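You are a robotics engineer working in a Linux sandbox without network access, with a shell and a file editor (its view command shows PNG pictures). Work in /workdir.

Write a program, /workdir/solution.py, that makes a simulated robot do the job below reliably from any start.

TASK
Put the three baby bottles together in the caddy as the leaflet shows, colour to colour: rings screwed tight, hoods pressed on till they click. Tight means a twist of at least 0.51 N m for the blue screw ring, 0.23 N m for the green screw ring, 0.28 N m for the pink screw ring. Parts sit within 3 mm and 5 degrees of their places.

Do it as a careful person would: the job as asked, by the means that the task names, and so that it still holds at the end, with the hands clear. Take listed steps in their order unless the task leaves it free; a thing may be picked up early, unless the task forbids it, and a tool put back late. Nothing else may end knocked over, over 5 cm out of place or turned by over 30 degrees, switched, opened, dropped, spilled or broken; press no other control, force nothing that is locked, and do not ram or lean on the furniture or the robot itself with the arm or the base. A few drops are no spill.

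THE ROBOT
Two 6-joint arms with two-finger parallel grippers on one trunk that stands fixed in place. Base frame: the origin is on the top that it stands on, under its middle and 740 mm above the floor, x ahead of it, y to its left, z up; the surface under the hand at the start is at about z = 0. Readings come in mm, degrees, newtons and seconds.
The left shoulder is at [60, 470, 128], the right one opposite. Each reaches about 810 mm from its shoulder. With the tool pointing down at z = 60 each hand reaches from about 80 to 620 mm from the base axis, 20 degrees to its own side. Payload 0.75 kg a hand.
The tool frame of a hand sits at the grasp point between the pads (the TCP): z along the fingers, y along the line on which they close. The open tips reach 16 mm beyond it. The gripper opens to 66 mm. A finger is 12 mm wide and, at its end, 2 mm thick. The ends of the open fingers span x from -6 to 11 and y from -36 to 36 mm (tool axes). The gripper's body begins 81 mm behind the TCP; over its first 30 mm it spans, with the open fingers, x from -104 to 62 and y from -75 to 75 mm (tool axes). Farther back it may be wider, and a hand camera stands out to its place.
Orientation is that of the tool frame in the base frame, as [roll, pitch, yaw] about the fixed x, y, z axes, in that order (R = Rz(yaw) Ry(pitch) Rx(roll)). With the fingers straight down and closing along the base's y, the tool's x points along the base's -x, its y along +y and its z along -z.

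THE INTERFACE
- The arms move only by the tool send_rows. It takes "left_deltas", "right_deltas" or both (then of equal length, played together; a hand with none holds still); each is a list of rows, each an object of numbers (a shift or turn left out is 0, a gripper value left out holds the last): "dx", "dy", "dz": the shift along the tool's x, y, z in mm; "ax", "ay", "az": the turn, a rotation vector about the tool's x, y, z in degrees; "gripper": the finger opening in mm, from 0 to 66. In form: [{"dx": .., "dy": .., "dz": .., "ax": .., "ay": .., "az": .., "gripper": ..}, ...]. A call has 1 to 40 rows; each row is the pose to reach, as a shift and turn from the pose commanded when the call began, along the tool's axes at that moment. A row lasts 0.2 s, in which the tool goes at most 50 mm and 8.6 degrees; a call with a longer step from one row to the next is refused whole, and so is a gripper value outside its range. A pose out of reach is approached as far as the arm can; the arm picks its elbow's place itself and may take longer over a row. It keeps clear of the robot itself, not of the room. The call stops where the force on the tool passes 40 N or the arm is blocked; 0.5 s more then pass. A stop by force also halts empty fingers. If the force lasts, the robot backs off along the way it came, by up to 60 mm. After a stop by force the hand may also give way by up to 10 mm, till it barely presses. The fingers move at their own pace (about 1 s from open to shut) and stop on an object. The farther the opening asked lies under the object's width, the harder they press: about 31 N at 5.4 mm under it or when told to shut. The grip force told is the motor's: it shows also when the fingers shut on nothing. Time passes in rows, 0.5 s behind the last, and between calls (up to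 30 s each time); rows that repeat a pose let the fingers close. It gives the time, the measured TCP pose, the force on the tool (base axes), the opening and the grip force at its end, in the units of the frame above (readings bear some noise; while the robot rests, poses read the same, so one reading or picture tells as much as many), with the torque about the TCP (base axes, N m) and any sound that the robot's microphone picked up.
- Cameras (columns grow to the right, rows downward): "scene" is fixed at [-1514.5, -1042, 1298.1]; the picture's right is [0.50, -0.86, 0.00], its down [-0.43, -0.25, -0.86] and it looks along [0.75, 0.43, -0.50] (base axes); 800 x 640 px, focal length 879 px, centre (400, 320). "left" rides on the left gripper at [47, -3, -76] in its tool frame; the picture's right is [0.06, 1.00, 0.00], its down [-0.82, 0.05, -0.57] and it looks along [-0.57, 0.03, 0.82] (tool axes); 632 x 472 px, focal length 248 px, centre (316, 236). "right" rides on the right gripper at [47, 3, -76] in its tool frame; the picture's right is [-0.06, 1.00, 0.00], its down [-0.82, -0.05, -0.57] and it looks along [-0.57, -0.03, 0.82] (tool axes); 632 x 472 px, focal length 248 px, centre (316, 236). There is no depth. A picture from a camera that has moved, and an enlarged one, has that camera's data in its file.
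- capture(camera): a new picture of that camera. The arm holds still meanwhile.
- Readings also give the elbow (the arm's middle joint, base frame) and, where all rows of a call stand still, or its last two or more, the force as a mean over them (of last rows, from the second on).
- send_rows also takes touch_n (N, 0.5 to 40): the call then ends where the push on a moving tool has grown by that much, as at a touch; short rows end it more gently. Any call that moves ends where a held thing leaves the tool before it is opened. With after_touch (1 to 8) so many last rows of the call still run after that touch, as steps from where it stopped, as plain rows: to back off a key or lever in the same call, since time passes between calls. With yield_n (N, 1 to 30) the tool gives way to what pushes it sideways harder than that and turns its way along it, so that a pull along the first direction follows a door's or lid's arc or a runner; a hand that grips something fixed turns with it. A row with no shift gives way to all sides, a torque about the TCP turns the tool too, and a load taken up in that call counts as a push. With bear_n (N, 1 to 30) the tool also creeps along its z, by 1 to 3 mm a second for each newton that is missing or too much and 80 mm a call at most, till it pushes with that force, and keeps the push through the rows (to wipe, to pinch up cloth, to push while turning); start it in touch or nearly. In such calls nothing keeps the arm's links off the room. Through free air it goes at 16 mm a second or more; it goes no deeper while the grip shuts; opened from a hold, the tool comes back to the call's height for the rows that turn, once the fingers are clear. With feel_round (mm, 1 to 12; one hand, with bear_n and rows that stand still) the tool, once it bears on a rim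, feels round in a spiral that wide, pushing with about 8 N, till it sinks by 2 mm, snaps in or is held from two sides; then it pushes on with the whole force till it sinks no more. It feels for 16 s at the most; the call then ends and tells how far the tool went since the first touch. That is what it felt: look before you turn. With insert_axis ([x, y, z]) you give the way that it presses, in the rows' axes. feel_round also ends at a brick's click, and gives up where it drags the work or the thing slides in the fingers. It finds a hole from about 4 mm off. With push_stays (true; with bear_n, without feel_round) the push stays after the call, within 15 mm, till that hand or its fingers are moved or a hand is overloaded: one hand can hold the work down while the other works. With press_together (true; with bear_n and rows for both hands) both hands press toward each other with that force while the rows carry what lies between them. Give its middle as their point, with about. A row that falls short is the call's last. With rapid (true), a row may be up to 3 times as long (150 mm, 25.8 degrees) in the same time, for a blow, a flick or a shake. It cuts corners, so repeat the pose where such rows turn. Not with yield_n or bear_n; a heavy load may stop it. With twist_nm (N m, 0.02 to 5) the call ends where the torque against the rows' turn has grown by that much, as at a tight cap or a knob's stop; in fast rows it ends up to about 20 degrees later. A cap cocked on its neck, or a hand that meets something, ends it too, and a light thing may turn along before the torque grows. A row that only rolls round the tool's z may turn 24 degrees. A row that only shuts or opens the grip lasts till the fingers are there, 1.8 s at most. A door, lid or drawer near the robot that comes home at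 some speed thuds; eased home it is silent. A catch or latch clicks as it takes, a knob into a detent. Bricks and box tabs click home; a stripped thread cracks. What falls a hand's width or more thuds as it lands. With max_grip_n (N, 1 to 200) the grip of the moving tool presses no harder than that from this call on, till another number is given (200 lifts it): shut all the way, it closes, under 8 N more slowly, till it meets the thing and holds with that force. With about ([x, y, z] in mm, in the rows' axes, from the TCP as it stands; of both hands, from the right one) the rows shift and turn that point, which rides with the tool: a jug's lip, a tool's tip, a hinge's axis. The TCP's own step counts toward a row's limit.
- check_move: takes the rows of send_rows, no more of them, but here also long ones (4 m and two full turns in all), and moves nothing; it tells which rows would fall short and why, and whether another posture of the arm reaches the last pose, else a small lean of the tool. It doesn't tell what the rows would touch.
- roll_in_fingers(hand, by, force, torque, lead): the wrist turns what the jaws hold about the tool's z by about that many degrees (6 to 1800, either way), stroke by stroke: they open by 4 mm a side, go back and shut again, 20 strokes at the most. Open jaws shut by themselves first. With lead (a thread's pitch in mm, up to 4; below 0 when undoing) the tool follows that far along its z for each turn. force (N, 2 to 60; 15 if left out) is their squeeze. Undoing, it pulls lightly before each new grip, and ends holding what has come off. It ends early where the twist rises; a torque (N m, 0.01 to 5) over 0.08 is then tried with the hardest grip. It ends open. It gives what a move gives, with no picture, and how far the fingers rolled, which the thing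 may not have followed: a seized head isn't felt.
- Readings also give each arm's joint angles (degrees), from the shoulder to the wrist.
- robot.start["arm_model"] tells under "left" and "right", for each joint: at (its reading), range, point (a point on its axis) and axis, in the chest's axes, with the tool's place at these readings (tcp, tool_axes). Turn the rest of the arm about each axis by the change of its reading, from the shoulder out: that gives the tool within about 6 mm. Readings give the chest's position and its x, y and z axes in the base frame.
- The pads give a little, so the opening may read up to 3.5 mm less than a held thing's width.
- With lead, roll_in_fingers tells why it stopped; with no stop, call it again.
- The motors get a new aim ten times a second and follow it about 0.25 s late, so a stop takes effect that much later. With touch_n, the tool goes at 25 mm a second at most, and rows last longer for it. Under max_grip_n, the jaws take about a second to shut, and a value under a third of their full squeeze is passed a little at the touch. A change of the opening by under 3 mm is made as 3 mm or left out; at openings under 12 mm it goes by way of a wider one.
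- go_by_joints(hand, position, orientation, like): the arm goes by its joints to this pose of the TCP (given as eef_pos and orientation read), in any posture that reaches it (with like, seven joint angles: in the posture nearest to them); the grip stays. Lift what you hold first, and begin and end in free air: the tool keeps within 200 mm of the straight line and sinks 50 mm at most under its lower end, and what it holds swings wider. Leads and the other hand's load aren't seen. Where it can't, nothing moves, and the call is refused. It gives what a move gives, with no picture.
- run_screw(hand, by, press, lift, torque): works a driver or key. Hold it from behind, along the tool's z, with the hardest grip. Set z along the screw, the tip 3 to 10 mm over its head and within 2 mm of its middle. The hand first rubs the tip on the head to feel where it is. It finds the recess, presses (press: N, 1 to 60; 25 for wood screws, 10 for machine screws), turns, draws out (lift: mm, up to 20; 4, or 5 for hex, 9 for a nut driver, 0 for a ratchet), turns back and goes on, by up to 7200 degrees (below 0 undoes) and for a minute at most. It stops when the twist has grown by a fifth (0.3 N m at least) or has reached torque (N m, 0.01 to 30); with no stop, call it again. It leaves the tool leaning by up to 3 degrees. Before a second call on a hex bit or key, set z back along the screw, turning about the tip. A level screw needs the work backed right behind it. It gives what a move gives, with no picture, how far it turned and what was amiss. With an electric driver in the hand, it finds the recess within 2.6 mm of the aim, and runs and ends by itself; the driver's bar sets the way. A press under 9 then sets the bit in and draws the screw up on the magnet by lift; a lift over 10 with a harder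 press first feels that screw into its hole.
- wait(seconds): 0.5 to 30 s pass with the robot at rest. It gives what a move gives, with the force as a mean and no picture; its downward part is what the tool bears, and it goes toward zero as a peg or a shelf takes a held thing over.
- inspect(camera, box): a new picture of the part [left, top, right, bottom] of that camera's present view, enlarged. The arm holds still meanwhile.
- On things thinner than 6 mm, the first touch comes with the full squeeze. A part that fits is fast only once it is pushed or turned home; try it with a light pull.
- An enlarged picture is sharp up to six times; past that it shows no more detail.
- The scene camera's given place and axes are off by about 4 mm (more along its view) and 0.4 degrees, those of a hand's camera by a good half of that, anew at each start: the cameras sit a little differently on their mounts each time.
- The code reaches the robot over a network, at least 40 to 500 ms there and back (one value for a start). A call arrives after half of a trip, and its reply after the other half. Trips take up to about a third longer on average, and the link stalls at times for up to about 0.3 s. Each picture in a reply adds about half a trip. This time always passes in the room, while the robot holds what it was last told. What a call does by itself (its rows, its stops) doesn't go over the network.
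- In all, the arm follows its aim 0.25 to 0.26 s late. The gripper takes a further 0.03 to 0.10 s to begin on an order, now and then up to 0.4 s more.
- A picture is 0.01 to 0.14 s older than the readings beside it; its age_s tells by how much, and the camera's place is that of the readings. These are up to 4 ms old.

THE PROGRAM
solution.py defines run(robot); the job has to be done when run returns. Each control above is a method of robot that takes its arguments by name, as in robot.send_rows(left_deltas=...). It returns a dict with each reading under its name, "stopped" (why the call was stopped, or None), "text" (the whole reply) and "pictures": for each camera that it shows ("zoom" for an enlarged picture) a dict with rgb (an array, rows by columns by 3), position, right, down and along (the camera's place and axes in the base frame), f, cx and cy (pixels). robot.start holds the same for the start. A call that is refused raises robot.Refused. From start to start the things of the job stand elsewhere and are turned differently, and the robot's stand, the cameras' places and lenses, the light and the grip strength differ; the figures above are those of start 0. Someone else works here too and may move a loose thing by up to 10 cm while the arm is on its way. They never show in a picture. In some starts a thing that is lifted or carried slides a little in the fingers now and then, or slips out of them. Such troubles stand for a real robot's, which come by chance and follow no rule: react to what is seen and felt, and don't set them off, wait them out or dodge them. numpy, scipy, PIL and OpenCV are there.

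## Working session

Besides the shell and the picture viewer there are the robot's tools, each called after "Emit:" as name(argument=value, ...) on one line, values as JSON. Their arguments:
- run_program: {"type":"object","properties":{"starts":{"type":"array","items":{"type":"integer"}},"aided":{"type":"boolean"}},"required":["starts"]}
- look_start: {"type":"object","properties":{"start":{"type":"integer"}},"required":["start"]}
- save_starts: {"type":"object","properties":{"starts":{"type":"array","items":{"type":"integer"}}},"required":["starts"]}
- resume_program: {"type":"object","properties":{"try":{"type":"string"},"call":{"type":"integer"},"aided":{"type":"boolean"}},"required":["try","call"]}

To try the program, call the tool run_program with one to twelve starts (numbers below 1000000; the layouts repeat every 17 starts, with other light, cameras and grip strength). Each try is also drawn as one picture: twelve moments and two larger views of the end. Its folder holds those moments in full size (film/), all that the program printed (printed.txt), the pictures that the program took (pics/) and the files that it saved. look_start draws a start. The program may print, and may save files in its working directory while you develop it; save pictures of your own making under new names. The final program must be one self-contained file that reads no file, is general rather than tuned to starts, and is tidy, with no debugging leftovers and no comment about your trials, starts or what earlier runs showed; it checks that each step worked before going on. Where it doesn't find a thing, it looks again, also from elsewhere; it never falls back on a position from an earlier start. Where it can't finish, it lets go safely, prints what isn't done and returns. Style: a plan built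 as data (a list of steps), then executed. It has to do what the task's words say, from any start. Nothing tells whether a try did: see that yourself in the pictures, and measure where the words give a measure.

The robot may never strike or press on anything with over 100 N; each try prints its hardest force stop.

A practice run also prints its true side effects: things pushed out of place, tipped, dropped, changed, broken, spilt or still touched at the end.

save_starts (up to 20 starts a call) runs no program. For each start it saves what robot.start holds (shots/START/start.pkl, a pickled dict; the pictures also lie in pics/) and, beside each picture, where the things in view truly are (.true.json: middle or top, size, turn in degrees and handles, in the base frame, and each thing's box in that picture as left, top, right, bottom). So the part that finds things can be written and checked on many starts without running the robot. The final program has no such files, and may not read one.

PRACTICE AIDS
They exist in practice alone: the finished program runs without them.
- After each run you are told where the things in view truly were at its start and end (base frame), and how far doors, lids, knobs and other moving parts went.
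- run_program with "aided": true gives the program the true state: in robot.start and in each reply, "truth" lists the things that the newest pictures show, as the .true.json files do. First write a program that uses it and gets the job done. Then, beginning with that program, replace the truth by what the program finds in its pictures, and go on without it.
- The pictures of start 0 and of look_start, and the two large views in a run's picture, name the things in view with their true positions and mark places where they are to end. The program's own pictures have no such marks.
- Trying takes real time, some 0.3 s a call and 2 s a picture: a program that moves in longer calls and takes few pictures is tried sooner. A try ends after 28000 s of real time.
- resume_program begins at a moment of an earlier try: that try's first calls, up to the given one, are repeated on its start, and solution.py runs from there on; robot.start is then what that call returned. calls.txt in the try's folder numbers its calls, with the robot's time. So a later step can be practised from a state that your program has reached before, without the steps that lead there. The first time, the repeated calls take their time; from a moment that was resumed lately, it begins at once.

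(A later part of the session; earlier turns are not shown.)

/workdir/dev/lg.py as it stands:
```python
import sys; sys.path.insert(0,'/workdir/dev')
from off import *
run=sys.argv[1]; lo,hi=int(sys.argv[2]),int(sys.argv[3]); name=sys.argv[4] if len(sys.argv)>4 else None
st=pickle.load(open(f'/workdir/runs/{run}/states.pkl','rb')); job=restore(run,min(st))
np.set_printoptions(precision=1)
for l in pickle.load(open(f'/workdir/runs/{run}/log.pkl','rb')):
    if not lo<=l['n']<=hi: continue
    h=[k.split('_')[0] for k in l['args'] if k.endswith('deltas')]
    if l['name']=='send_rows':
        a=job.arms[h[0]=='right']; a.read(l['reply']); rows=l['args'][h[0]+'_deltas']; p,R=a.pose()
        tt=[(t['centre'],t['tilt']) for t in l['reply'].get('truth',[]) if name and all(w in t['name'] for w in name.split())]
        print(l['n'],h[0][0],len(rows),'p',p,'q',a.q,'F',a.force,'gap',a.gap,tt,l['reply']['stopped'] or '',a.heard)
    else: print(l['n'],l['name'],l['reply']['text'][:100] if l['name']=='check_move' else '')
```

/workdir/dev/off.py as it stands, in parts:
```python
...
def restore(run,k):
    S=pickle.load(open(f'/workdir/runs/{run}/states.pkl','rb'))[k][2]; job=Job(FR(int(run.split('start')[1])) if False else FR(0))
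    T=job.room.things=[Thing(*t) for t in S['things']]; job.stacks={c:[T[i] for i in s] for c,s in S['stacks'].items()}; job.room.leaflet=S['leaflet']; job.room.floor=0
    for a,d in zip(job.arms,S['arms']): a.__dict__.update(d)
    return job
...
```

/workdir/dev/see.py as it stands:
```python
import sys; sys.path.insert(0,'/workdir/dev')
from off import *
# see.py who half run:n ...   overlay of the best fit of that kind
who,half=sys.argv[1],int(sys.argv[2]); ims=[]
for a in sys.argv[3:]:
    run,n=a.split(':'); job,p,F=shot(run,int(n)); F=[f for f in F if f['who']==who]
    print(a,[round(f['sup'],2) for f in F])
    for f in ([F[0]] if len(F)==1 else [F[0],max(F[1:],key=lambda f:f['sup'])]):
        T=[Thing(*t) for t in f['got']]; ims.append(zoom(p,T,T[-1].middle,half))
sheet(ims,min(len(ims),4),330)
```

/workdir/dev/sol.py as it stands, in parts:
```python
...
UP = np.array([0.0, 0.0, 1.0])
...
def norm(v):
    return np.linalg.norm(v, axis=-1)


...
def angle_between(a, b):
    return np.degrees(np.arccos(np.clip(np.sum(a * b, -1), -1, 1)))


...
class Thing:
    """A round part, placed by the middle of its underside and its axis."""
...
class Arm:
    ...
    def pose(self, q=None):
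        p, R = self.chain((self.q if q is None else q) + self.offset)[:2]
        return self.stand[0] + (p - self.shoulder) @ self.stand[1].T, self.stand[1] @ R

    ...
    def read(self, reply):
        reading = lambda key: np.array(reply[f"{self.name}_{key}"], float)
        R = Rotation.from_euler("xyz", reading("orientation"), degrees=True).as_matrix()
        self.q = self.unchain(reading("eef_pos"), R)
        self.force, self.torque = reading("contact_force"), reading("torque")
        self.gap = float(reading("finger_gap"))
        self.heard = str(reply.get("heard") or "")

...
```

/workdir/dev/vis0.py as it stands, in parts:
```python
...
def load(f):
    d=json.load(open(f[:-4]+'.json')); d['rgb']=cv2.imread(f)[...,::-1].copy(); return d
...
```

```bash
cd /workdir; sed -n 99,203p runs/043_start113/printed.txt | cut -c1-220; python3 dev/lg.py 043_start113 478 484 "pink ring" | cut -c1-200
```

```text
== 7 put ['ring', 'blue'] n=268 real 1067
  [271] fit ring locate sup 0.68 seen 1.00 d [ 0.5 -0.7 -0.4] -> [104.4 300.1   7.6] tilt 0.1 | [101.0, 300.0, 8.0] yaw 88.0 tilt 0
  [274] fit ring locate sup 0.70 seen 1.00 d [-0.2  0.1 -0.7] -> [104.2 300.3   7.3] tilt 0.1 | [101.0, 300.0, 8.0] yaw 88.0 tilt 0
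  [280] picked blue ring left lean 40 gap 42.1 | [100.0, 299.0, 42.0] yaw 87.0 tilt 1
  [284] fit ring see_load sup 0.89 seen 0.73 d [ 0.6 -0.6 -0.5] -> [ 298.5 -133.7  180.9] tilt 0.5 | [298.0, -135.0, 182.0] yaw -163.0 tilt 0
  [284] load [ 298.5 -133.7  180.9] tilt 0.5 gap 42.1
  [284] fit teat locate sup 0.72 seen 0.57 d [-1.3  1.1 -0.1] -> [ 331.1 -132.5  132.4] tilt 0.2 | [331.0, -134.0, 133.0] yaw -37.0 tilt 0
  [289] down 3 at [ 330.5 -132.9  114.3] F [ 2.7 -4.5  5.2] | [331.0, -135.0, 123.0] yaw -162.0 tilt 0
  [290] down 2 at [ 331.3 -133.5  110.7] F [-0.1 -4.6  8.3] | [331.0, -135.0, 119.0] yaw -163.0 tilt 0
  [292] placed blue ring at [ 330.9 -132.9  119. ] | [331.0, -135.0, 119.0] yaw -163.0 tilt 0
  [295] fit ring locate sup 0.88 seen 0.75 d [ 1.  -1.1 -0.2] -> [ 331.6 -133.9  118.8] tilt 0.2 | [331.0, -135.0, 119.0] yaw -163.0 tilt 0
  [295] fit ring check_top sup 0.89 seen 0.81 d [-0.3 -0.6 -1.1] -> [ 331.7 -134.5  117.9] tilt 0.8 | [331.0, -135.0, 119.0] yaw -163.0 tilt 0
== 8 tighten ['ring', 'blue'] n=295 real 1123
  [295] screwing right lean 0 210.0..-110.0 wedge 10.0 [-0.08  1.    0.  ]
  [302] fit ring locate sup 0.67 seen 1.00 d [-1.   0.2 -0.1] -> [ 330.9 -133.5  118.9] tilt 0.1 | [331.0, -135.0, 119.0] yaw -163.0 tilt 0
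  [327] wrench push [ -0.  -0. -15.] T [-0.15  0.22 -0.03] Tz -0.03 F [-1.   0.5  8.8] 9 ringz 113.0 rel 215 byaw 79.0 tilt 0 cad [323.0, -52.0] 95.0 
  [328] wrench push [ -0.   5. -20.] T [ 1.53  0.57 -0.01] Tz 0.10 F [ -8.7 -21.1  13.8] 27 ringz 115.0 rel 216 byaw 78.0 tilt 13 cad [324.0, -52.0] 95.0 
  [329] wrench push [ -0.   5. -20.] T [0.81 0.47 0.1 ] Tz 0.19 F [ 8.4  8.7 18.4] 22 ringz 116.0 rel 213 byaw 78.0 tilt 13 cad [324.0, -52.0] 95.0 
  [330] wrench push [ -0.   5. -20.] T [0.71 0.53 0.22] Tz 0.32 F [ 6.6  6.8 16.6] 19 ringz 116.0 rel 211 byaw 77.0 tilt 13 cad [324.0, -52.0] 95.0 
  [331] wrench push [ -0.   5. -20.] T [0.76 0.39 0.37] Tz 0.43 F [ 5.9  4.2 15.2] 17 ringz 116.0 rel 209 byaw 75.0 tilt 13 cad [324.0, -52.0] 95.0 
  [332] wrench push [ -0.   5. -20.] T [0.69 0.36 0.54] Tz 0.59 F [ 6.9  4.4 15.1] 17 ringz 116.0 rel 206 byaw 74.0 tilt 13 cad [324.0, -52.0] 95.0 
  [333] wrench push [ -0.   5. -20.] T [0.65 0.19 0.53] Tz 0.54 F [ 1.3 -4.4  9.6] 11 ringz 116.0 rel 206 byaw 72.0 tilt 13 cad [324.0, -52.0] 95.0 
  [334] wrench push [ -0.   5. -20.] T [0.57 0.3  0.55] Tz 0.59 F [ 3.2 -1.4 11.4] 12 ringz 116.0 rel 206 byaw 69.0 tilt 13 cad [324.0, -52.0] 95.0 
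  [335] wrench push [ -0.   5. -20.] T [0.47 0.27 0.57] Tz 0.60 F [ 2.7 -0.4 12.2] 13 ringz 116.0 rel 206 byaw 67.0 tilt 13 cad [324.0, -52.0] 95.0 
  [336] wrench push [ -0.  -0. -12.] T [-0.55  0.24  0.  ] Tz 0.01 F [ 8.2 10.6 12.1] 18 ringz 113.0 rel 205 byaw 68.0 tilt 1 cad [324.0, -52.0] 95.0 
  [342] fit ring locate sup 0.92 seen 1.00 d [ 1.3 -1.4  0.1] -> [ 332.4 -135.1  113.1] tilt 0.1 | [332.0, -135.0, 113.0] yaw -87.0 tilt 0
  [342] fit ring check_top sup 0.87 seen 0.77 d [ 0.5  0.1 -0.1] -> [ 332.8 -135.1  112.9] tilt 0.9 | [332.0, -135.0, 113.0] yaw -87.0 tilt 0
TROUBLE 342 the blue ring is not tight
  [345] screwing right lean 0 210.0..-110.0 wedge 10.0 [-0.08  1.    0.  ]
  [349] fit ring locate sup 0.73 seen 1.00 d [-0.4  1.6 -0.3] -> [ 332.1 -133.4  112.7] tilt 0.2 | [332.0, -135.0, 113.0] yaw -87.0 tilt 0
  [365] wrench push [ -0.  -0. -15.] T [ 0.31 -0.01 -0.02] Tz -0.02 F [3.8 6.2 6.7] 10 ringz 113.0 rel 205 byaw -1.0 tilt 1 cad [324.0, -52.0] 95.0 
  [366] wrench push [ -0.   5. -20.] T [0.5  0.38 0.1 ] Tz 0.19 F [-12.5 -23.4  14.2] 30 ringz 115.0 rel 204 byaw 0.0 tilt 12 cad [324.0, -52.0] 95.0 
  [367] wrench push [ -0.   5. -20.] T [-0.14  0.23  0.69] Tz 0.73 F [ 4.7  3.5 14. ] 15 ringz 115.0 rel 203 byaw 0.0 tilt 12 cad [324.0, -52.0] 95.0 
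  [368] wrench push [ -0.   5. -20.] T [-0.33  0.4   0.63] Tz 0.72 F [ 4.5  3.9 17.1] 18 ringz 115.0 rel 203 byaw -1.0 tilt 12 cad [324.0, -52.0] 95.0 
  [369] wrench push [ -0.   5. -20.] T [-0.42  0.52  0.55] Tz 0.67 F [ 4.8  3.7 16.1] 17 ringz 115.0 rel 203 byaw -2.0 tilt 12 cad [324.0, -52.0] 95.0 
  [370] wrench push [ -0.   5. -20.] T [-0.13  0.37  0.71] Tz 0.78 F [ 2.  -1.1 14.2] 14 ringz 116.0 rel 202 byaw -3.0 tilt 12 cad [324.0, -52.0] 95.0 
  [371] wrench push [ -0.  -0. -12.] T [-0.74  0.25 -0.05] Tz -0.05 F [ 7.4  9.7 11.9] 17 ringz 114.0 rel 203 byaw -4.0 tilt 2 cad [324.0, -52.0] 95.0 
  [377] fit ring locate sup 0.93 seen 1.00 d [ 0.6 -1.3  0.1] -> [ 332.5 -135.1  113.1] tilt 0.1 | [331.0, -135.0, 113.0] yaw -161.0 tilt 0
  [377] fit ring check_top sup 0.92 seen 0.77 d [ 0.3  0.1 -0.3] -> [ 332.8 -134.8  112.7] tilt 0.2 | [331.0, -135.0, 113.0] yaw -161.0 tilt 0
== 9 put ['ring', 'green'] n=377 real 1402
  [382] fit ring locate sup 0.86 seen 1.00 d [-2.3  0.7  0. ] -> [420.5 419.8   8. ] tilt 0.1 | [419.0, 419.0, 8.0] yaw -77.0 tilt 0
  [385] fit ring locate sup 1.00 seen 1.00 d [0.  0.2 0.3] -> [420.5 420.    8.3] tilt 0.0 | [419.0, 419.0, 8.0] yaw -77.0 tilt 0
  [390] picked green ring left lean -20 gap 46.1 | [419.0, 419.0, 45.0] yaw -75.0 tilt 0
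  [394] fit ring see_load sup 0.81 seen 0.83 d [-0.2 -0.2  1.2] -> [334.7   5.3 210.5] tilt 1.3 | [335.0, 6.0, 211.0] yaw 5.0 tilt 0
  [394] load [334.7   5.3 210.5] tilt 1.3 gap 46.1
  [394] fit teat locate sup 0.67 seen 0.69 d [-0.7 -0.3 -0.1] -> [324.1 -51.4 132.4] tilt 0.1 | [324.0, -51.0, 133.0] yaw 176.0 tilt 0
  [399] down 3 at [324.3 -52.1 117.1] F [ 3.7 -4.4  6.2] | [324.0, -53.0, 126.0] yaw 5.0 tilt 1
  [400] down 3 at [324.2 -51.9 110.3] F [ 0.5 -2.1  6.7] | [324.0, -53.0, 119.0] yaw 5.0 tilt 0
  [402] placed green ring at [324.1 -51.6 119. ] | [324.0, -52.0, 119.0] yaw 5.0 tilt 0
  [406] fit ring locate sup 0.66 seen 1.00 d [-0.3  1.5 -0.2] -> [323.8 -50.3 118.8] tilt 0.1 | [324.0, -52.0, 119.0] yaw 5.0 tilt 0
  [406] fit ring check_top sup 0.92 seen 0.81 d [ 0.4 -0.8 -1. ] -> [324.3 -50.9 118. ] tilt 0.9 | [324.0, -52.0, 119.0] yaw 5.0 tilt 0
== 10 tighten ['ring', 'green'] n=406 real 1472
  [406] screwing right lean 0 220.0..-110.0 wedge 10.0 [ 0.07 -1.   -0.  ]
  [412] fit ring locate sup 0.69 seen 1.00 d [ 0.5 -0.6 -0.4] -> [324.8 -50.6 118.6] tilt 0.2 | [324.0, -52.0, 119.0] yaw 5.0 tilt 0
  [437] wrench push [ -0.  -0. -15.] T [ 0.29 -0.02  0.02] Tz 0.02 F [-2.8 -5.7  8.1] 10 ringz 113.0 rel 250 byaw -135.0 tilt 0 cad [324.0, -52.0] 95.0 
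  [438] wrench push [  0.  -5. -20.] T [-1.22 -0.22  0.01] Tz 0.03 F [ 7.7 18.4 18.4] 27 ringz 116.0 rel 250 byaw -134.0 tilt 12 cad [320.0, -53.0] 97.0 
  [439] wrench push [  0.  -5. -20.] T [-0.64 -0.15  0.12] Tz 0.13 F [ 6.2 15.  16.2] 23 ringz 115.0 rel 246 byaw -134.0 tilt 12 cad [320.0, -53.0] 97.0 
  [440] wrench push [  0.  -5. -20.] T [-0.39 -0.28  0.25] Tz 0.30 F [ 2.1  9.7 15.7] 19 ringz 115.0 rel 244 byaw -135.0 tilt 12 cad [320.0, -53.0] 97.0 
  [441] wrench push [  0.  -5. -20.] T [-0.64  0.09  0.32] Tz 0.27 F [ 4.3 12.2 18.3] 22 ringz 116.0 rel 243 byaw -136.0 tilt 12 cad [320.0, -53.0] 97.0 
  [442] wrench push [  0.  -5. -20.] T [-0.53  0.04  0.39] Tz 0.36 F [ 4.1 11.7 18.1] 22 ringz 116.0 rel 243 byaw -137.0 tilt 12 cad [320.0, -53.0] 97.0 
  [443] wrench push [  0.  -5. -20.] T [-0.16 -0.29  0.34] Tz 0.39 F [-0.4  5.5 14. ] 15 ringz 116.0 rel 242 byaw -138.0 tilt 12 cad [320.0, -53.0] 97.0 
  [444] wrench push [  0.  -5. -20.] T [-0.55  0.17  0.47] Tz 0.40 F [ 4.4 11.4 18.8] 22 ringz 116.0 rel 242 byaw -139.0 tilt 12 cad [320.0, -53.0] 97.0 
  [445] wrench push [ -0.  -0. -12.] T [0.2  0.39 0.  ] Tz 0.00 F [ -7.4 -12.4  10.4] 18 ringz 113.0 rel 241 byaw -139.0 tilt 0 cad [320.0, -53.0] 97.0 
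  [451] fit ring locate sup 0.88 seen 1.00 d [-3.2 -1.7 -0.1] -> [321.1 -52.3 112.9] tilt 0.1 | [319.0, -52.0, 113.0] yaw 102.0 tilt 0
  [451] fit ring check_top sup 0.90 seen 0.76 d [ 0.1  0.3 -0.3] -> [321.3 -52.1 112.7] tilt 0.5 | [319.0, -52.0, 113.0] yaw 102.0 tilt 0
== 11 put ['ring', 'pink'] n=451 real 1656
  [456] fit ring locate sup 0.96 seen 1.00 d [-1.5  1.3  0.3] -> [410.1 320.8   8.3] tilt 0.1 | [409.0, 320.0, 8.0] yaw 18.0 tilt 0
  [459] fit ring locate sup 0.90 seen 1.00 d [-0.   0.2  0.5] -> [410.  321.    8.5] tilt 0.0 | [409.0, 320.0, 8.0] yaw 18.0 tilt 0
  [464] picked pink ring left lean 0 gap 42.7 | [408.0, 321.0, 43.0] yaw 19.0 tilt 0
  [467] fit ring see_load sup 0.98 seen 0.81 d [ 0.4 -0.4  1.8] -> [355.6  28.4 186. ] tilt 1.2 | [355.0, 27.0, 186.0] yaw -21.0 tilt 0
  [467] load [355.6  28.4 186. ] tilt 1.2 gap 42.7
  [467] fit teat locate sup 0.69 seen 1.00 d [-7.3 -1.  -0.2] -> [311.1  31.9 132.3] tilt 0.2 | [310.0, 30.0, 133.0] yaw -75.0 tilt 0
  [472] down 3 at [311.6  31.7 116.7] F [ 1.4 -4.5  5.5] | [311.0, 30.0, 125.0] yaw -21.0 tilt 1
  [473] down 3 at [310.9  31.6 110.5] F [ 4.5 -7.9 14.5] | [310.0, 30.0, 119.0] yaw -21.0 tilt 1
  [475] placed pink ring at [311.2  31.5 119. ] | [310.0, 30.0, 119.0] yaw -21.0 tilt 0
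  [478] fit ring locate sup 0.79 seen 1.00 d [-0.4  0.1 -0.1] -> [310.3  31.5 118.9] tilt 0.3 | [310.0, 30.0, 119.0] yaw -21.0 tilt 0
  [478] fit ring check_top sup 0.96 seen 0.82 d [-0.7 -0.2 -0.2] -> [310.1  31.5 118.8] tilt 1.9 | [310.0, 30.0, 119.0] yaw -21.0 tilt 0
== 12 tighten ['ring', 'pink'] n=478 real 1716
  [478] screwing right lean 20 140.0..-10.0 wedge 20.0 [ 0.12 -0.99 -0.  ]
solution.py:591: RuntimeWarning: invalid value encountered in cast
  cv2.fillPoly(self.hidden, [pixels.astype(np.int32)], 1)
TROUBLE cannot convert float NaN to integer
Traceback (most recent call last):
  File "solution.py", line 1711, in run
    try: getattr(job,action)(*args); break
         ~~~~~~~~~~~~~~~~~~~^^^^^^^
  File "solution.py", line 1560, in tighten
    self.locate(self.look(arm), stack)
    ~~~~~~~~~~~^^^^^^^^^^^^^^^^^^^^^^^
  File "solution.py", line 1313, in locate
    fit = picture.fit(things, self.room.standing(*things) + picture.held, give=(6, 6, 0.5), sway=(0.2, 0.2, 5))
  File "solution.py", line 1657, in w
    r=f(s,*a,**k); x=show(s,r,*a,**k)
  File "solution.py", line 709, in fit
    points, pixels, normals, owner, whole = self.contour(moved, others)
                                            ~~~~~~~~~~~~^^^^^^^^^^^^^^^
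  File "solution.py", line 618, in contour
    points, outward = thing.outline(self.eye, 1.2 * norm(thing.middle - self.eye) / 200 + 0.6)
                      ~~~~~~~~~~~~~^^^^^^^^^^^^^^^^^^^^^^^^^^^^^^^^^^^^^^^^^^^^^^^^^^^^^^^^^^^
  File "solution.py", line 165, in outline
    a = np.linspace(0, 360, int(2 * np.pi * corner[0] / step), endpoint=False)
                            ~~~^^^^^^^^^^^^^^^^^^^^^^^^^^^^^^
ValueError: cannot convert float NaN to integer
............................................................................................................................................................................................................................
RESULT 12 calls 484 real 1728 ['5@202 teat does not sit in its place', '8@342 blue ring is not tight']
478 capture 
479 check_move every row is in reach
480 l 14 p [337.2 493.  271.4] q [ -4.8  -6.2  90.    0.2 110.1  -0.1] F [ 1.9 -0.2 -7.4] gap 65.5 [([310.0, 30.0, 119.0], 0)]  
481 check_move every row is in reach
482 r 20 p [330.8  19.  189.9] q [ 55.8  53.7  13.1  17.  110.1 -80.4] F [3.1 1.8 1.6] gap 61.7 [([310.0, 30.0, 119.0], 0)]  
483 r 1 p [330.7  19.  186.6] q [ 55.8  52.9  15.4  16.9 109.1 -80.8] F [3.9 3.1 1.3] gap 61.7 [([310.0, 30.0, 119.0], 0)]  
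484 capture 
```

```bash
cd /workdir; cat > dev/t17.py <<'E'
import sys; sys.path.insert(0,'/workdir/dev')
from off import *
import os,itertools
for f in sorted(sum((glob.glob(f'runs/{p}*/fits.pkl') for p in sys.argv[1:]),[])):
    F=[x for x in pickle.load(open(f,'rb')) if x['who']=='see_load']
    for n,g in itertools.groupby(F,key=lambda x:x['n']):
        g=list(g); t=Thing(*g[0]['got'][0]); 
        c=[x for x in g[0]['truth'] if t.kind in x['name'].split()[-1]]
        if not c: continue
        tr=min(c,key=lambda x:norm(x['centre']-t.middle)); s=f"{f[5:-9]} {n} {t.kind:6} true tilt {tr['tilt']:2} firm {g[0]['sup']:.2f} err {t.middle-tr['centre']} tilt {t.tilt:.0f}"
        if len(g)>1:
            b=max(g[1:],key=lambda x:x['sup']); t=Thing(*b['got'][0]); s+=f" | slid {b['sup']:.2f} err {t.middle-tr['centre']} tilt {t.tilt:.0f}"+(' *' if b['sup']>g[0]['sup']+.1 else '')
            print(s)
E
python3 dev/t17.py 04
```

```text
040_start14 308 ring   true tilt  0 firm 0.89 err [ 1.4 -3.9 -0.6] tilt 1 | slid 0.90 err [ 1.3 -3.9 -0.3] tilt 1
040_start14 327 ring   true tilt  1 firm 0.92 err [ 1.  -3.5 -0.4] tilt 1 | slid 0.93 err [ 1.  -3.5 -0.4] tilt 2
040_start14 404 ring   true tilt  0 firm 0.95 err [ 1.7 -2.1 -1.2] tilt 1 | slid 0.97 err [ 1.5 -1.7 -0.8] tilt 1
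040_start14 479 hood   true tilt  1 firm 0.32 err [-1.8 -1.1 -1. ] tilt 1 | slid 0.34 err [ 0.4 -1.5 -1.3] tilt 8
040_start14 504 hood   true tilt  0 firm 0.27 err [ 3.3  0.9 -0.4] tilt 0 | slid 0.28 err [ 3.2 -0.3 -1.3] tilt 6
040_start14 508 hood   true tilt  0 firm 0.24 err [2.6 0.7 0.5] tilt 0 | slid 0.20 err [ 2.3  2.2 -2.8] tilt 3
040_start14 534 hood   true tilt  0 firm 0.34 err [ 2.1 -2.2 -1.6] tilt 1 | slid 0.35 err [ 2.  -1.8 -1.5] tilt 3
041_start14 478 hood   true tilt  1 firm 0.96 err [ 3.2 -0.2 -1. ] tilt 1 | slid 0.94 err [ 3.2 -0.6 -0.7] tilt 1
041_start14 519 hood   true tilt  0 firm 0.95 err [ 3.1 -1.6 -1.4] tilt 0 | slid 0.95 err [ 3.2 -0.7 -2. ] tilt 2
041_start14 539 hood   true tilt 18 firm 0.32 err [ 3.3 -6.3  0.4] tilt 0 | slid 0.33 err [ 3.4 -6.   0.9] tilt 3
041_start14 543 hood   true tilt 18 firm 0.36 err [ 4.2 -3.5  0.1] tilt 1 | slid 0.39 err [ 3.7 -2.5 -0.1] tilt 3
041_start14 569 hood   true tilt  0 firm 0.89 err [ 1.7 -0.4 -1.8] tilt 1 | slid 0.90 err [ 1.8 -0.7 -1.6] tilt 1
041_start14 607 hood   true tilt  0 firm 0.91 err [ 2.6 -2.1 -0.9] tilt 0 | slid 0.91 err [ 2.6 -2.1 -1.1] tilt 1
041_start14 630 hood   true tilt  2 firm 0.40 err [ 2.8 -2.5 -0.4] tilt 1 | slid 0.48 err [ 2.7 -0.6 -0.4] tilt 10
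041_start14 634 hood   true tilt  2 firm 0.33 err [ 1.8 -0.8 -0.4] tilt 1 | slid 0.49 err [ 0.8  1.3 -0.2] tilt 12 *
041_start14 657 hood   true tilt  0 firm 0.88 err [ 1.7 -0.8 -1.2] tilt 1 | slid 0.88 err [ 1.6 -0.4 -1.2] tilt 3
041_start14 679 hood   true tilt  1 firm 0.32 err [ 2.7 -1.1 -1.4] tilt 0 | slid 0.40 err [ 3.2 -3.6 -0.1] tilt 2
041_start14 683 hood   true tilt  0 firm 0.43 err [ 2.5  0.6 -1.3] tilt 1 | slid 0.52 err [ 0.3  1.8 -1.1] tilt 10
041_start14 706 hood   true tilt  0 firm 0.88 err [ 2.4 -0.4 -1.4] tilt 1 | slid 0.90 err [ 2.3 -0.2 -1.3] tilt 3
043_start102 71 bottle true tilt  0 firm 0.80 err [-5.   1.3  1.1] tilt 1 | slid 0.81 err [-5.1  1.4  1.2] tilt 1
043_start102 98 bottle true tilt  0 firm 0.79 err [-5.1 -0.6 -0.5] tilt 1 | slid 0.76 err [-5.3 -0.4 -0.5] tilt 1
043_start102 156 teat   true tilt  1 firm 0.79 err [-5.7 -0.8 -0.7] tilt 0 | slid 0.77 err [-5.6  0.2  0.7] tilt 1
043_start102 180 teat   true tilt  0 firm 0.77 err [-6.   2.1  1.1] tilt 1 | slid 0.77 err [-6.1  1.3  0.2] tilt 0
043_start102 206 teat   true tilt  1 firm 0.48 err [-6.9  0.8  5.6] tilt 0 | slid 0.71 err [-5.1  3.9  3.4] tilt 5 *
043_start102 229 ring   true tilt  0 firm 0.61 err [-5.4  1.8  0.8] tilt 1 | slid 0.75 err [-7.9  1.2 -0.8] tilt 13 *
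043_start102 232 ring   true tilt 13 firm 0.48 err [-5.6 -1.4 -1.8] tilt 0 | slid 0.76 err [-6.2  0.8  0.1] tilt 12 *
043_start102 235 ring   true tilt  1 firm 0.78 err [-5.8  0.5 -0.2] tilt 1 | slid 0.82 err [-5.7  0.2 -0.9] tilt 1
043_start102 459 hood   true tilt  1 firm 0.78 err [-5.6  0.4  0.3] tilt 0 | slid 0.78 err [-5.7  0.1  0.2] tilt 0
043_start102 504 hood   true tilt  2 firm 0.81 err [-6.4 -1.1 -0.5] tilt 2 | slid 0.87 err [-6.8 -0.4 -1.2] tilt 1
043_start103 124 bottle true tilt  1 firm 0.63 err [ 4.1 -0.   0.4] tilt 2 | slid 0.81 err [ 4.9 -1.8 -3.1] tilt 1 *
043_start103 153 teat   true tilt  0 firm 0.56 err [ 2.9 -0.1 -1.7] tilt 1 | slid 0.79 err [ 1.3  2.3 -1.2] tilt 11 *
043_start103 156 teat   true tilt 11 firm 0.74 err [ 1.   1.7 -1.5] tilt 0 | slid 0.88 err [ 1.4  2.  -7.5] tilt 6 *
043_start103 219 teat   true tilt  1 firm 0.67 err [ 3.6 -3.1 -1.4] tilt 1 | slid 0.70 err [ 3.7 -3.3 -1.7] tilt 4
043_start103 243 teat   true tilt  0 firm 0.72 err [ 3.2 -3.6 -2. ] tilt 1 | slid 0.73 err [ 3.8 -4.6 -3.1] tilt 7
043_start105 70 bottle true tilt  0 firm 0.83 err [1.6 2.9 1.1] tilt 1 | slid 0.84 err [1.7 2.6 1.3] tilt 1
043_start108 71 bottle true tilt  0 firm 0.75 err [-1.6  1.7 -0.3] tilt 0 | slid 0.60 err [-1.4  1.6 -1. ] tilt 0
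043_start108 97 bottle true tilt  1 firm 0.78 err [-2.4  1.2  0.5] tilt 1 | slid 0.67 err [-14.6   5.5   7.8] tilt 36
043_start108 126 bottle true tilt  0 firm 0.62 err [-4.1  1.9  0.8] tilt 0 | slid 0.63 err [-2.6  1.5 -2.9] tilt 0
043_start108 159 teat   true tilt  0 firm 0.78 err [-1.  -0.3 -1.7] tilt 0 | slid 0.88 err [-0.6 -0.2 -1.3] tilt 1
043_start113 71 bottle true tilt  0 firm 0.72 err [ 1.1  3.6 -1.1] tilt 1 | slid 0.68 err [ 1.4  3.  -0.9] tilt 0
043_start113 99 bottle true tilt  0 firm 0.79 err [ 1.   1.7 -0.5] tilt 0 | slid 0.81 err [  6.1 -13.1   6.4] tilt 37
043_start113 131 bottle true tilt  1 firm 0.75 err [2.9 2.  0.6] tilt 1 | slid 0.81 err [2.9 1.4 0.9] tilt 1
043_start113 164 teat   true tilt  0 firm 0.78 err [ 1.6 -1.  -0.6] tilt 1 | slid 0.83 err [ 2.5 -3.2 -2.5] tilt 8
043_start113 186 teat   true tilt  0 firm 0.79 err [ 0.3 -0.8 -1. ] tilt 0 | slid 0.83 err [-0.3 -2.6 -2.6] tilt 2
043_start113 224 teat   true tilt  2 firm 0.84 err [ 2.1  0.6 -1. ] tilt 2 | slid 0.94 err [ 1.7  0.3 -0.1] tilt 3
043_start113 249 teat   true tilt  0 firm 0.79 err [ 0.8  0.8 -1.7] tilt 0 | slid 0.81 err [ 0.6  1.2 -1.1] tilt 0
043_start113 394 ring   true tilt  0 firm 0.81 err [-0.3 -0.7 -0.5] tilt 1 | slid 0.82 err [-0.3 -0.4 -0.7] tilt 11
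```

```bash
cd /workdir; cat > dev/t18.py <<'E'
import sys; sys.path.insert(0,'/workdir/dev')
from off import *
import os
for f in sorted(sum((glob.glob(f'runs/{p}*/states.pkl') for p in sys.argv[1:]),[])):
    run=f.split('/')[1]
    try: st=pickle.load(open(f,'rb')); job=restore(run,min(st)); L=pickle.load(open(f'runs/{run}/log.pkl','rb'))
    except Exception as e: continue
    seq=[]; count=0
    for l in L:
        if l['name']!='send_rows': continue
        h=[k.split('_')[0] for k in l['args'] if k.endswith('deltas')][0]; a=job.arms[h=='right']; a.read(l['reply']); p,R=a.pose()
        c=[t for t in l['reply'].get('truth',[]) if norm(t['centre']-p)<40]
        if 'left the tool' in l['reply']['text']: print(run,l['n'],'SLIP',seq[-1:] )
        if 10<a.gap<56 and c:
            t=min(c,key=lambda t:norm(t['centre']-p)); seq.append((l['n'],t['name'].split()[-1],(t['centre']-p)@R,t['tilt'],round(angle_between(R[:,2],-UP)),t['centre'][2]))
        elif seq:
            s=[x for x in seq if x[1]==seq[0][1]]; d=np.array([x[2] for x in s])
            if np.ptp([x[5] for x in s])>25:
                count+=1
                if np.ptp(d[:-2],axis=0).max()>4 or max(x[3] for x in s[:-2])>3: print(run,s[0][1],' '.join(f'{x[0]}:{x[2].round().astype(int)}t{x[3]}' for x in s))
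            seq=[]
    print(run,count,'carries')
E
python3 dev/t18.py 03 04 2>&1 | cut -c1-420
```

```text
030_start14 0 carries
031_start14 3 carries
032_start14 1 carries
033_start14 teat 174:[-2  2 -1]t5 175:[-2  2 -2]t5 177:[-1  3 -2]t5 179:[-1  3 -2]t5 180:[-2  3 -2]t5 181:[-2  3 -3]t5 182:[-1  3 -2]t5 183:[-2  3 -2]t5
033_start14 teat 199:[-1 -5  2]t4 200:[ 0 -5  2]t3 202:[ 1 -2  0]t4 204:[ 1 -1 -1]t3
Traceback (most recent call last):
  File "/workdir/dev/t18.py", line 20, in <module>
    if np.ptp(d[:-2],axis=0).max()>4 or max(x[3] for x in s[:-2])>3: print(run,s[0][1],' '.join(f'{x[0]}:{x[2].round().astype(int)}t{x[3]}' for x in s))
       ~~~~~~^^^^^^^^^^^^^^^
ValueError: zero-size array to reduction operation maximum which has no identity
```

```bash
cd /workdir; sed -i 's/if np.ptp(\[x\[5\] for x in s\])>25:/if len(s)>3 and np.ptp([x[5] for x in s])>25:/' dev/t18.py; python3 dev/t18.py 03 04 2>&1 | cut -c1-380
```

```text
030_start14 0 carries
031_start14 3 carries
032_start14 1 carries
033_start14 teat 174:[-2  2 -1]t5 175:[-2  2 -2]t5 177:[-1  3 -2]t5 179:[-1  3 -2]t5 180:[-2  3 -2]t5 181:[-2  3 -3]t5 182:[-1  3 -2]t5 183:[-2  3 -2]t5
033_start14 teat 199:[-1 -5  2]t4 200:[ 0 -5  2]t3 202:[ 1 -2  0]t4 204:[ 1 -1 -1]t3
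033_start14 3 carries
034_start14 teat 174:[-1 -1  2]t6 175:[0 0 2]t6 177:[-1 -1  2]t6 178:[-1 -1  3]t6 179:[ 0 -1  3]t5
034_start14 207 SLIP [(206, 'teat', array([0.5, 1.8, 2.1]), 4, 10, 20.0)]
034_start14 2 carries
035_start14 teat 203:[ 2 -4  5]t0 204:[ 2 -5  6]t1 206:[ 4 -1  4]t1 208:[ 4 -1  3]t4 209:[ 3 -1  3]t4 210:[ 3 -1  4]t3 211:[ 3 -1  4]t3 212:[ 3 -1  4]t3 213:[ 3 -1  4]t3 214:[ 3 -1  4]t3 215:[ 4 -1  4]t3 216:[ 4 -1  4]t3 217:[ 3 -1  4]t7 218:[ 3 -1  4]t7
035_start14 2 carries
036_start14 2 carries
037_start14 0 carries
038_start14 0 carries
039_start14 0 carries
040_start14 hood 500:[ 0 -3 -4]t0 501:[ 0 -3 -4]t0 503:[ 0  4 -3]t0 505:[ 0  4 -3]t0 507:[-1  4 -2]t0 509:[-1  3 -2]t1 510:[-1  3 -2]t1 511:[-1  4 -2]t1 512:[-1  3 -2]t1
040_start14 4 carries
041_start14 hood 473:[-1 -3 -4]t0 474:[-1 -2 -4]t1 476:[-2  4 -4]t6 477:[-2  4 -3]t1 479:[-1  4 -2]t1 480:[-2  4 -3]t1 481:[-1  4 -3]t0 482:[-2  5 -2]t1 483:[-2  5 -3]t1 484:[-2  4 -3]t1 485:[-2  4 -3]t1 486:[-1  4 -3]t1 487:[-1  4 -3]t1
041_start14 hood 514:[-1  3 -4]t0 515:[-1  3 -4]t0 517:[-3  4 -3]t0 518:[-4  4 -3]t0 520:[-4  4 -3]t0 521:[-3  4 -3]t0 522:[-3  4 -3]t0 523:[-3  4 -3]t0 524:[-3  3 -3]t0 525:[-3  4 -3]t0 526:[-3  4 -3]t0 527:[-5  4 -3]t8 536:[-8  5 -2]t18 538:[-8  4 -1]t19 540:[-8  4 -1]t18 542:[-8  3 -1]t18 544:[-8  2 -1]t19 545:[-8  2 -1]t18 546:[-8  2 -1]t18 547:[-6  2 -2]t8
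041_start14 hood 603:[-2  3 -5]t0 604:[-2  3 -4]t1 606:[-2  3 -3]t0 608:[-3  3 -3]t1 609:[-3  3 -4]t0 610:[-2  3 -3]t0 611:[-2  3 -4]t1 612:[-3  3 -3]t0 613:[-2  3 -4]t0 614:[-4  3 -4]t5 615:[-5  3 -3]t7 627:[-3  3 -5]t2 629:[-2  3 -4]t2 631:[-3  3 -5]t2 633:[-2  2 -3]t2 635:[-2  2 -3]t11 636:[-3  1 -3]t11 637:[-3  2 -4]t11 638:[-4  2 -3]t5
041_start14 6 carries
042_start14 hood 473:[-1 -2 -4]t0 474:[-1 -2 -3]t1 476:[-3  4 -2]t11 477:[-2  4 -2]t0 479:[-2  4 -2]t1 480:[-2  4 -2]t1 481:[-1  4 -2]t2 482:[-2  4 -3]t1 483:[-1  4 -2]t2 484:[-1  4 -3]t1 485:[-1  4 -2]t1 486:[-3  4 -2]t3
042_start14 1 carries
043_start102 bottle 66:[ 4 -7 23]t0 67:[ 5 -6 23]t0 69:[11 -7 19]t1 70:[15 -3 19]t0 72:[13 -5 19]t1 73:[13 -5 19]t1 74:[13 -5 18]t1 75:[13 -6 19]t1 76:[14 -5 18]t3 77:[14 -5 18]t3 78:[13 -6 18]t3
043_start102 bottle 93:[ 4 -7 21]t0 94:[ 4 -7 22]t0 96:[12 -3 19]t0 97:[12 -3 19]t0 99:[12 -4 20]t1 100:[12 -4 19]t1 101:[12 -3 20]t1 102:[12 -3 19]t1 103:[12 -3 20]t1 104:[11 -3 19]t1 105:[12 -3 20]t1 106:[12 -3 20]t1
043_start102 teat 201:[1 2 9]t0 202:[0 1 9]t0 204:[ 7  5 13]t1 205:[ 9  5 13]t1 207:[ 8  5 12]t5 208:[ 9  5 13]t5 209:[8 5 9]t1 210:[8 5 7]t1
043_start102 ring 225:[ 7  3 13]t0 226:[ 7  3 13]t1 228:[ 7  2 14]t0 231:[ 1  5 13]t13 234:[ 2  5 13]t1 236:[ 1  5 13]t1 237:[ 1  5 13]t1 238:[ 1  5 13]t1
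043_start102 ring 299:[ 7  2 13]t0 300:[ 6  2 13]t0 302:[-1  4 12]t0 304:[-1  4 12]t1 305:[-2  3 12]t1 306:[-1  4 12]t1
043_start102 ring 368:[ 6  2 14]t0 369:[ 5  3 15]t0 371:[-3  0 13]t7 372:[-2 -2 13]t1 374:[-2 -2 13]t0 375:[-2 -3 13]t0 376:[-2 -3 12]t0 377:[-2 -3 12]t0
043_start102 11 carries
043_start103 bottle 119:[ 5  1 22]t0 120:[ 5  1 22]t0 122:[ 4  5 21]t26 123:[ 7  7 22]t1 125:[ 7  6 22]t1 126:[ 6  6 21]t2 127:[ 6  6 22]t1 128:[ 6  6 22]t2 129:[ 6  6 22]t2 130:[ 6  7 22]t2 131:[ 6  7 22]t2 132:[ 6  6 21]t2 133:[ 6  7 22]t1 134:[ 7  6 22]t1
043_start103 teat 149:[-2  3  4]t1 150:[-2  3  4]t0 152:[0 3 4]t0 155:[-1  4  4]t11 157:[-1  4  2]t17 158:[0 3 3]t18 159:[-1  4  3]t17 160:[0 4 2]t17
043_start103 teat 187:[ 9 -4  6]t32 188:[ 9 -4  5]t32 190:[ 7 -5  8]t1 192:[ 8 -4  8]t1 193:[ 7 -5  8]t1 194:[ 7 -5  8]t1 195:[ 7 -5  8]t1 196:[ 8 -5  9]t1 197:[ 8 -5  7]t0
043_start103 teat 215:[ 6 -5  3]t0 216:[ 6 -4  3]t1 218:[ 5 -1  2]t1 220:[4 0 3]t1 221:[ 4 -1  3]t1 222:[4 0 3]t1 223:[ 4 -1  2]t1 224:[4 0 3]t2
043_start103 ring 337:[ 3  3 14]t0 338:[ 3  4 14]t0 340:[14  4  6]t17 341:[15  2  6]t1 343:[14  2  6]t0 344:[14  1  5]t0 346:[14  1  5]t0 347:[14  1  5]t0 349:[15  1  5]t0 350:[14  1  6]t0
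043_start103 ring 417:[ 5 -7 11]t1 418:[ 5 -6 12]t2 420:[ 5 -2 11]t1 422:[ 6 -1 12]t1 423:[ 6 -2 11]t1 424:[ 6 -2 11]t1 425:[ 6 -2 11]t1 426:[ 6 -2 11]t1
043_start103 hood 507:[ 3 -4 -5]t0 508:[ 3 -4 -5]t0 510:[ 8 -3 -4]t1 511:[ 9 -2 -5]t0 513:[ 9 -3 -5]t1 514:[ 9 -3 -5]t1 515:[ 9 -3 -5]t0 516:[10 -3 -5]t1 517:[ 9 -3 -4]t1 518:[ 9 -3 -5]t0
043_start103 hood 584:[ 3 -5 -5]t0 585:[ 4 -4 -5]t0 587:[ 8  4 -5]t4 588:[ 3  8 -4]t0 590:[ 2  7 -4]t1 591:[ 2  8 -4]t1 592:[ 2  8 -4]t1 593:[ 3  8 -5]t1 594:[ 3  7 -5]t1
043_start103 13 carries
043_start105 bottle 66:[13  1 20]t0 67:[13  1 20]t1 69:[ 9  3 21]t0 71:[ 9  3 20]t1 72:[ 9  3 20]t1 73:[ 9  3 21]t1 74:[ 9  3 20]t1 75:[ 9  3 20]t1 76:[ 9  4 21]t0
043_start105 bottle 92:[12  3 20]t0 93:[11  3 20]t0 95:[ 8  3 22]t0 97:[ 8  4 21]t1 98:[ 8  4 21]t1 99:[ 8  4 21]t1 100:[ 8  4 22]t1 101:[ 8  4 21]t1 102:[ 8  4 22]t1 103:[ 7  4 21]t0
043_start105 2 carries
043_start108 5 carries
043_start113 teat 220:[4 1 3]t7 221:[4 0 3]t7 223:[3 1 3]t2 225:[4 1 3]t1 226:[4 0 3]t1 227:[3 1 4]t1 228:[3 1 3]t0
043_start113 ring 279:[ 5  2 15]t0 280:[ 4  1 15]t1 282:[ 5  0 14]t7 283:[ 5  0 15]t1 285:[ 5  0 15]t1 286:[ 5  0 15]t0 287:[ 5  0 15]t1
043_start113 10 carries
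```

```bash
cd /workdir; sed -n 69,98p runs/043_start102/printed.txt | cut -c1-200; python3 dev/lg.py 043_start102 196 211 "teat" | cut -c1-230; python3 dev/see.py see_load 75 043_start102:206 043_start102:229 043_start103:153 043_start103:124
```

```text
== 6 put ['teat', 'pink'] n=191 real 906
  [194] fit teat locate sup 1.00 seen 1.00 d [ 0.9  0.5 -0.1] -> [412.1 457.3  19.4] tilt 0.1 | [416.0, 457.0, 20.0] yaw 168.0 tilt 0
  [197] fit teat locate sup 0.99 seen 1.00 d [-0.7 -0.4 -0.1] -> [411.4 456.9  19.4] tilt 0.1 | [416.0, 457.0, 20.0] yaw 168.0 tilt 0
  [202] picked teat left lean 20 gap 18.3 | [413.0, 459.0, 55.0] yaw 168.0 tilt 0
  [206] fit teat see_load sup 0.48 seen 0.72 d [ 0.8  1.  -1. ] -> [136.1  -6.2 181.6] tilt 0.3 | [143.0, -7.0, 176.0] yaw 75.0 tilt 1
  [206] load [137.9  -3.1 179.4] tilt 5.4 gap 18.1
  [206] fit bottle locate sup 0.65 seen 0.80 d [-0.4  2.2 -0. ] -> [165.6 -18.6  62.8] tilt 0.2 | [172.0, -20.0, 63.0] yaw 94.0 tilt 0
  [209] down 3 at [165.9 -20.3 113.6] F [ 2.3 -8.9 11.9] | [170.0, -23.0, 133.0] yaw 75.0 tilt 1
  [210] down 1 at [166.  -20.2 111.9] F [ 2.6 -7.4 11.8] | [171.0, -22.0, 133.0] yaw 75.0 tilt 1
  [212] placed teat at [165.8 -18.7 132.5] | [171.0, -20.0, 133.0] yaw 75.0 tilt 0
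  [215] fit teat locate sup 0.86 seen 1.00 d [-0.  -0.2  0.1] -> [165.4 -18.3 132.6] tilt 0.4 | [171.0, -20.0, 133.0] yaw 75.0 tilt 0
  [215] fit teat check_top sup 0.85 seen 0.96 d [-0.6  0.8  0.5] -> [165.2 -18.1 133. ] tilt 1.4 | [171.0, -20.0, 133.0] yaw 75.0 tilt 0
== 7 put ['ring', 'blue'] n=215 real 961
  [218] fit ring locate sup 0.84 seen 1.00 d [-0.6  0.9  0.4] -> [315.4 124.3   8.4] tilt 0.0 | [321.0, 123.0, 8.0] yaw -83.0 tilt 0
  [221] fit ring locate sup 0.78 seen 1.00 d [-0.1  0.3  0.3] -> [315.3 124.6   8.3] tilt 0.0 | [321.0, 123.0, 8.0] yaw -83.0 tilt 0
  [226] picked blue ring left lean 0 gap 42.7 | [321.0, 123.0, 48.0] yaw -83.0 tilt 1
  [229] fit ring see_load sup 0.61 seen 0.80 d [ 0.9 -0.1  0.3] -> [166.6 115.8 210.8] tilt 1.1 | [172.0, 114.0, 210.0] yaw -102.0 tilt 0
  [229] load [164.1 115.2 209.2] tilt 12.7 gap 42.7
  [229] fit teat locate sup 0.67 seen 1.00 d [-0.7  0.5 -0.1] -> [179.4 147.6 132.4] tilt 0.1 | [184.0, 145.0, 133.0] yaw -175.0 tilt 0
  [232] fit ring see_load sup 0.48 seen 0.80 d [ 0.1 -0.  -0. ] -> [214.4 113.6 183.2] tilt 0.1 | [220.0, 115.0, 185.0] yaw -12.0 tilt 13
  [232] load [213.8 115.8 185.1] tilt 11.9 gap 42.7
  [232] fit teat locate sup 0.59 seen 0.59 d [ 0.4 -0.7 -0.1] -> [179.9 147.  132.4] tilt 0.0 | [184.0, 145.0, 133.0] yaw -175.0 tilt 0
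  [235] fit ring see_load sup 0.78 seen 0.82 d [-0.1 -0.2 -0.1] -> [184.2 109.5 181.8] tilt 0.6 | [190.0, 109.0, 182.0] yaw -12.0 tilt 1
  [235] load [184.2 109.5 181.8] tilt 0.6 gap 42.7
  [235] fit teat locate sup 0.94 seen 1.00 d [-0.3 -0.1  0.1] -> [179.6 147.  132.6] tilt 0.0 | [184.0, 145.0, 133.0] yaw -175.0 tilt 0
  [240] down 3 at [179.6 147.7 114.7] F [ 2.1 -1.8  4.7] | [184.0, 146.0, 122.0] yaw -13.0 tilt 1
  [241] down 2 at [179.8 147.  111.2] F [ 1.4 -1.9 13.9] | [185.0, 146.0, 119.0] yaw -13.0 tilt 1
  [243] placed blue ring at [179.6 147.  119. ] | [184.0, 147.0, 119.0] yaw -13.0 tilt 0
  [246] fit ring locate sup 0.77 seen 1.00 d [-0.4  0.6  0.2] -> [178.6 147.4 119.2] tilt 0.3 | [184.0, 147.0, 119.0] yaw -13.0 tilt 0
  [246] fit ring check_top sup 0.85 seen 0.82 d [-0.8 -0.2  0.3] -> [178.5 147.4 119.3] tilt 0.5 | [184.0, 147.0, 119.0] yaw -13.0 tilt 0
196 l 3 p [400.  463.7  58.8] q [ -7.1  -2.8 130.4  22.6  36.5 -45.5] F [-0.9  0.7  3.9] gap 65.8 [([184.0, 145.0, 133.0], 0), ([180.0, 62.0, 133.0], 0), ([416.0, 457.0, 20.0], 0)]  
197 capture 
198 l 2 p [404.1 461.7  53.4] q [ -6.8  -1.4 130.   23.3  35.7 -46. ] F [-8.7  0.1  2.2] gap 65.8 [([184.0, 145.0, 133.0], 0), ([180.0, 62.0, 133.0], 0), ([416.0, 457.0, 20.0], 0)]  
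199 l 3 p [408.  458.9  32.5] q [ -6.3   2.3 130.6  25.7  31.7 -48.5] F [2.  1.2 5.6] gap 65.8 [([184.0, 145.0, 133.0], 0), ([180.0, 62.0, 133.0], 0), ([416.0, 457.0, 20.0], 0)]  
200 l 2 p [411.2 457.3  27.6] q [ -5.7   3.4 130.4  25.4  30.6 -47.5] F [-9.5  0.1  1.9] gap 65.8 [([184.0, 145.0, 133.0], 0), ([180.0, 62.0, 133.0], 0), ([416.0, 457.0, 20.0], 0)]  
201 l 1 p [413.9 457.3  28.5] q [ -5.5   3.5 130.1  24.9  30.1 -47.1] F [-6.4 -1.3 -0.2] gap 19.4 [([184.0, 145.0, 133.0], 0), ([180.0, 62.0, 133.0], 0), ([417.0, 458.0, 20.0], 0)]  
202 l 5 p [410.  459.   63.7] q [ -5.6  -1.9 128.1  20.6  37.3 -42.1] F [-0.5  1.2 -8.1] gap 18.3 [([184.0, 145.0, 133.0], 0), ([180.0, 62.0, 133.0], 0), ([413.0, 459.0, 55.0], 0)]  
203 check_move every row is in reach
204 l 20 p [217.6  25.2 174.6] q [ 63.1  12.5  86.   18.8  67.  -44.5] F [-6.  10.4 -4.6] gap 18.1 [([184.0, 145.0, 133.0], 0), ([180.0, 62.0, 133.0], 0), ([223.0, 26.0, 160.0], 1)]  
205 l 4 p [137.1  -7.  190.9] q [ 73.5  14.3  80.4  18.7  70.7 -45.1] F [-3.3 13.2 -5.1] gap 18.1 [([184.0, 145.0, 133.0], 0), ([180.0, 62.0, 133.0], 0), ([143.0, -6.0, 176.0], 1)]  
206 capture 
207 l 4 p [163.4 -23.5 165.4] q [ 72.5  21.9  72.6  14.7  74.7 -44. ] F [-4.5 14.4 -5.8] gap 18.1 [([184.0, 145.0, 133.0], 0), ([180.0, 62.0, 133.0], 0), ([170.0, -22.0, 152.0], 5)]  
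208 l 2 p [162.8 -22.9 151.3] q [ 72.8  22.1  75.   14.2  72.1 -44.4] F [0.  1.  2.9] gap 18.1 [([184.0, 145.0, 133.0], 0), ([180.0, 62.0, 133.0], 0), ([170.0, -21.0, 137.0], 5)]  
209 l 4 p [163.1 -24.7 144. ] q [ 72.6  22.2  76.4  15.   70.  -45. ] F [ 2.3 -8.9 11.9] gap 18.1 [([184.0, 145.0, 133.0], 0), ([180.0, 62.0, 133.0], 0), ([170.0, -23.0, 133.0], 1)]  
210 l 2 p [163.3 -24.6 142.2] q [ 72.5  22.3  76.7  15.   69.7 -45. ] F [ 2.6 -7.4 11.8] gap 18.1 [([184.0, 145.0, 133.0], 0), ([180.0, 62.0, 133.0], 0), ([171.0, -22.0, 133.0], 1)]  
211 l 1 p [163.  -23.3 137.6] q [ 72.5  22.5  77.1  15.1  69.5 -45.1] F [ 1.2 -4.   4.3] gap 66.0 [([184.0, 145.0, 133.0], 0), ([180.0, 62.0, 133.0], 0), ([171.0, -20.0, 133.0], 0)]  
043_start102:206 [np.float64(0.48), np.float64(0.71), np.float64(0.55), np.float64(0.63), np.float64(0.63), np.float64(0.61), np.float64(0.53), np.float64(0.54)]
043_start102:229 [np.float64(0.61), np.float64(0.61), np.float64(0.75), np.float64(0.61), np.float64(0.67), np.float64(0.66), np.float64(0.64), np.float64(0.33)]
043_start103:153 [np.float64(0.56), np.float64(0.49), np.float64(0.79), np.float64(0.57), np.float64(0.69), np.float64(0.5), np.float64(0.75), np.float64(0.48)]
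043_start103:124 [np.float64(0.63), np.float64(0.81), np.float64(0.5), np.float64(0.68), np.float64(0.33), np.float64(0.31), np.float64(0.23), np.float64(0.3)]
```

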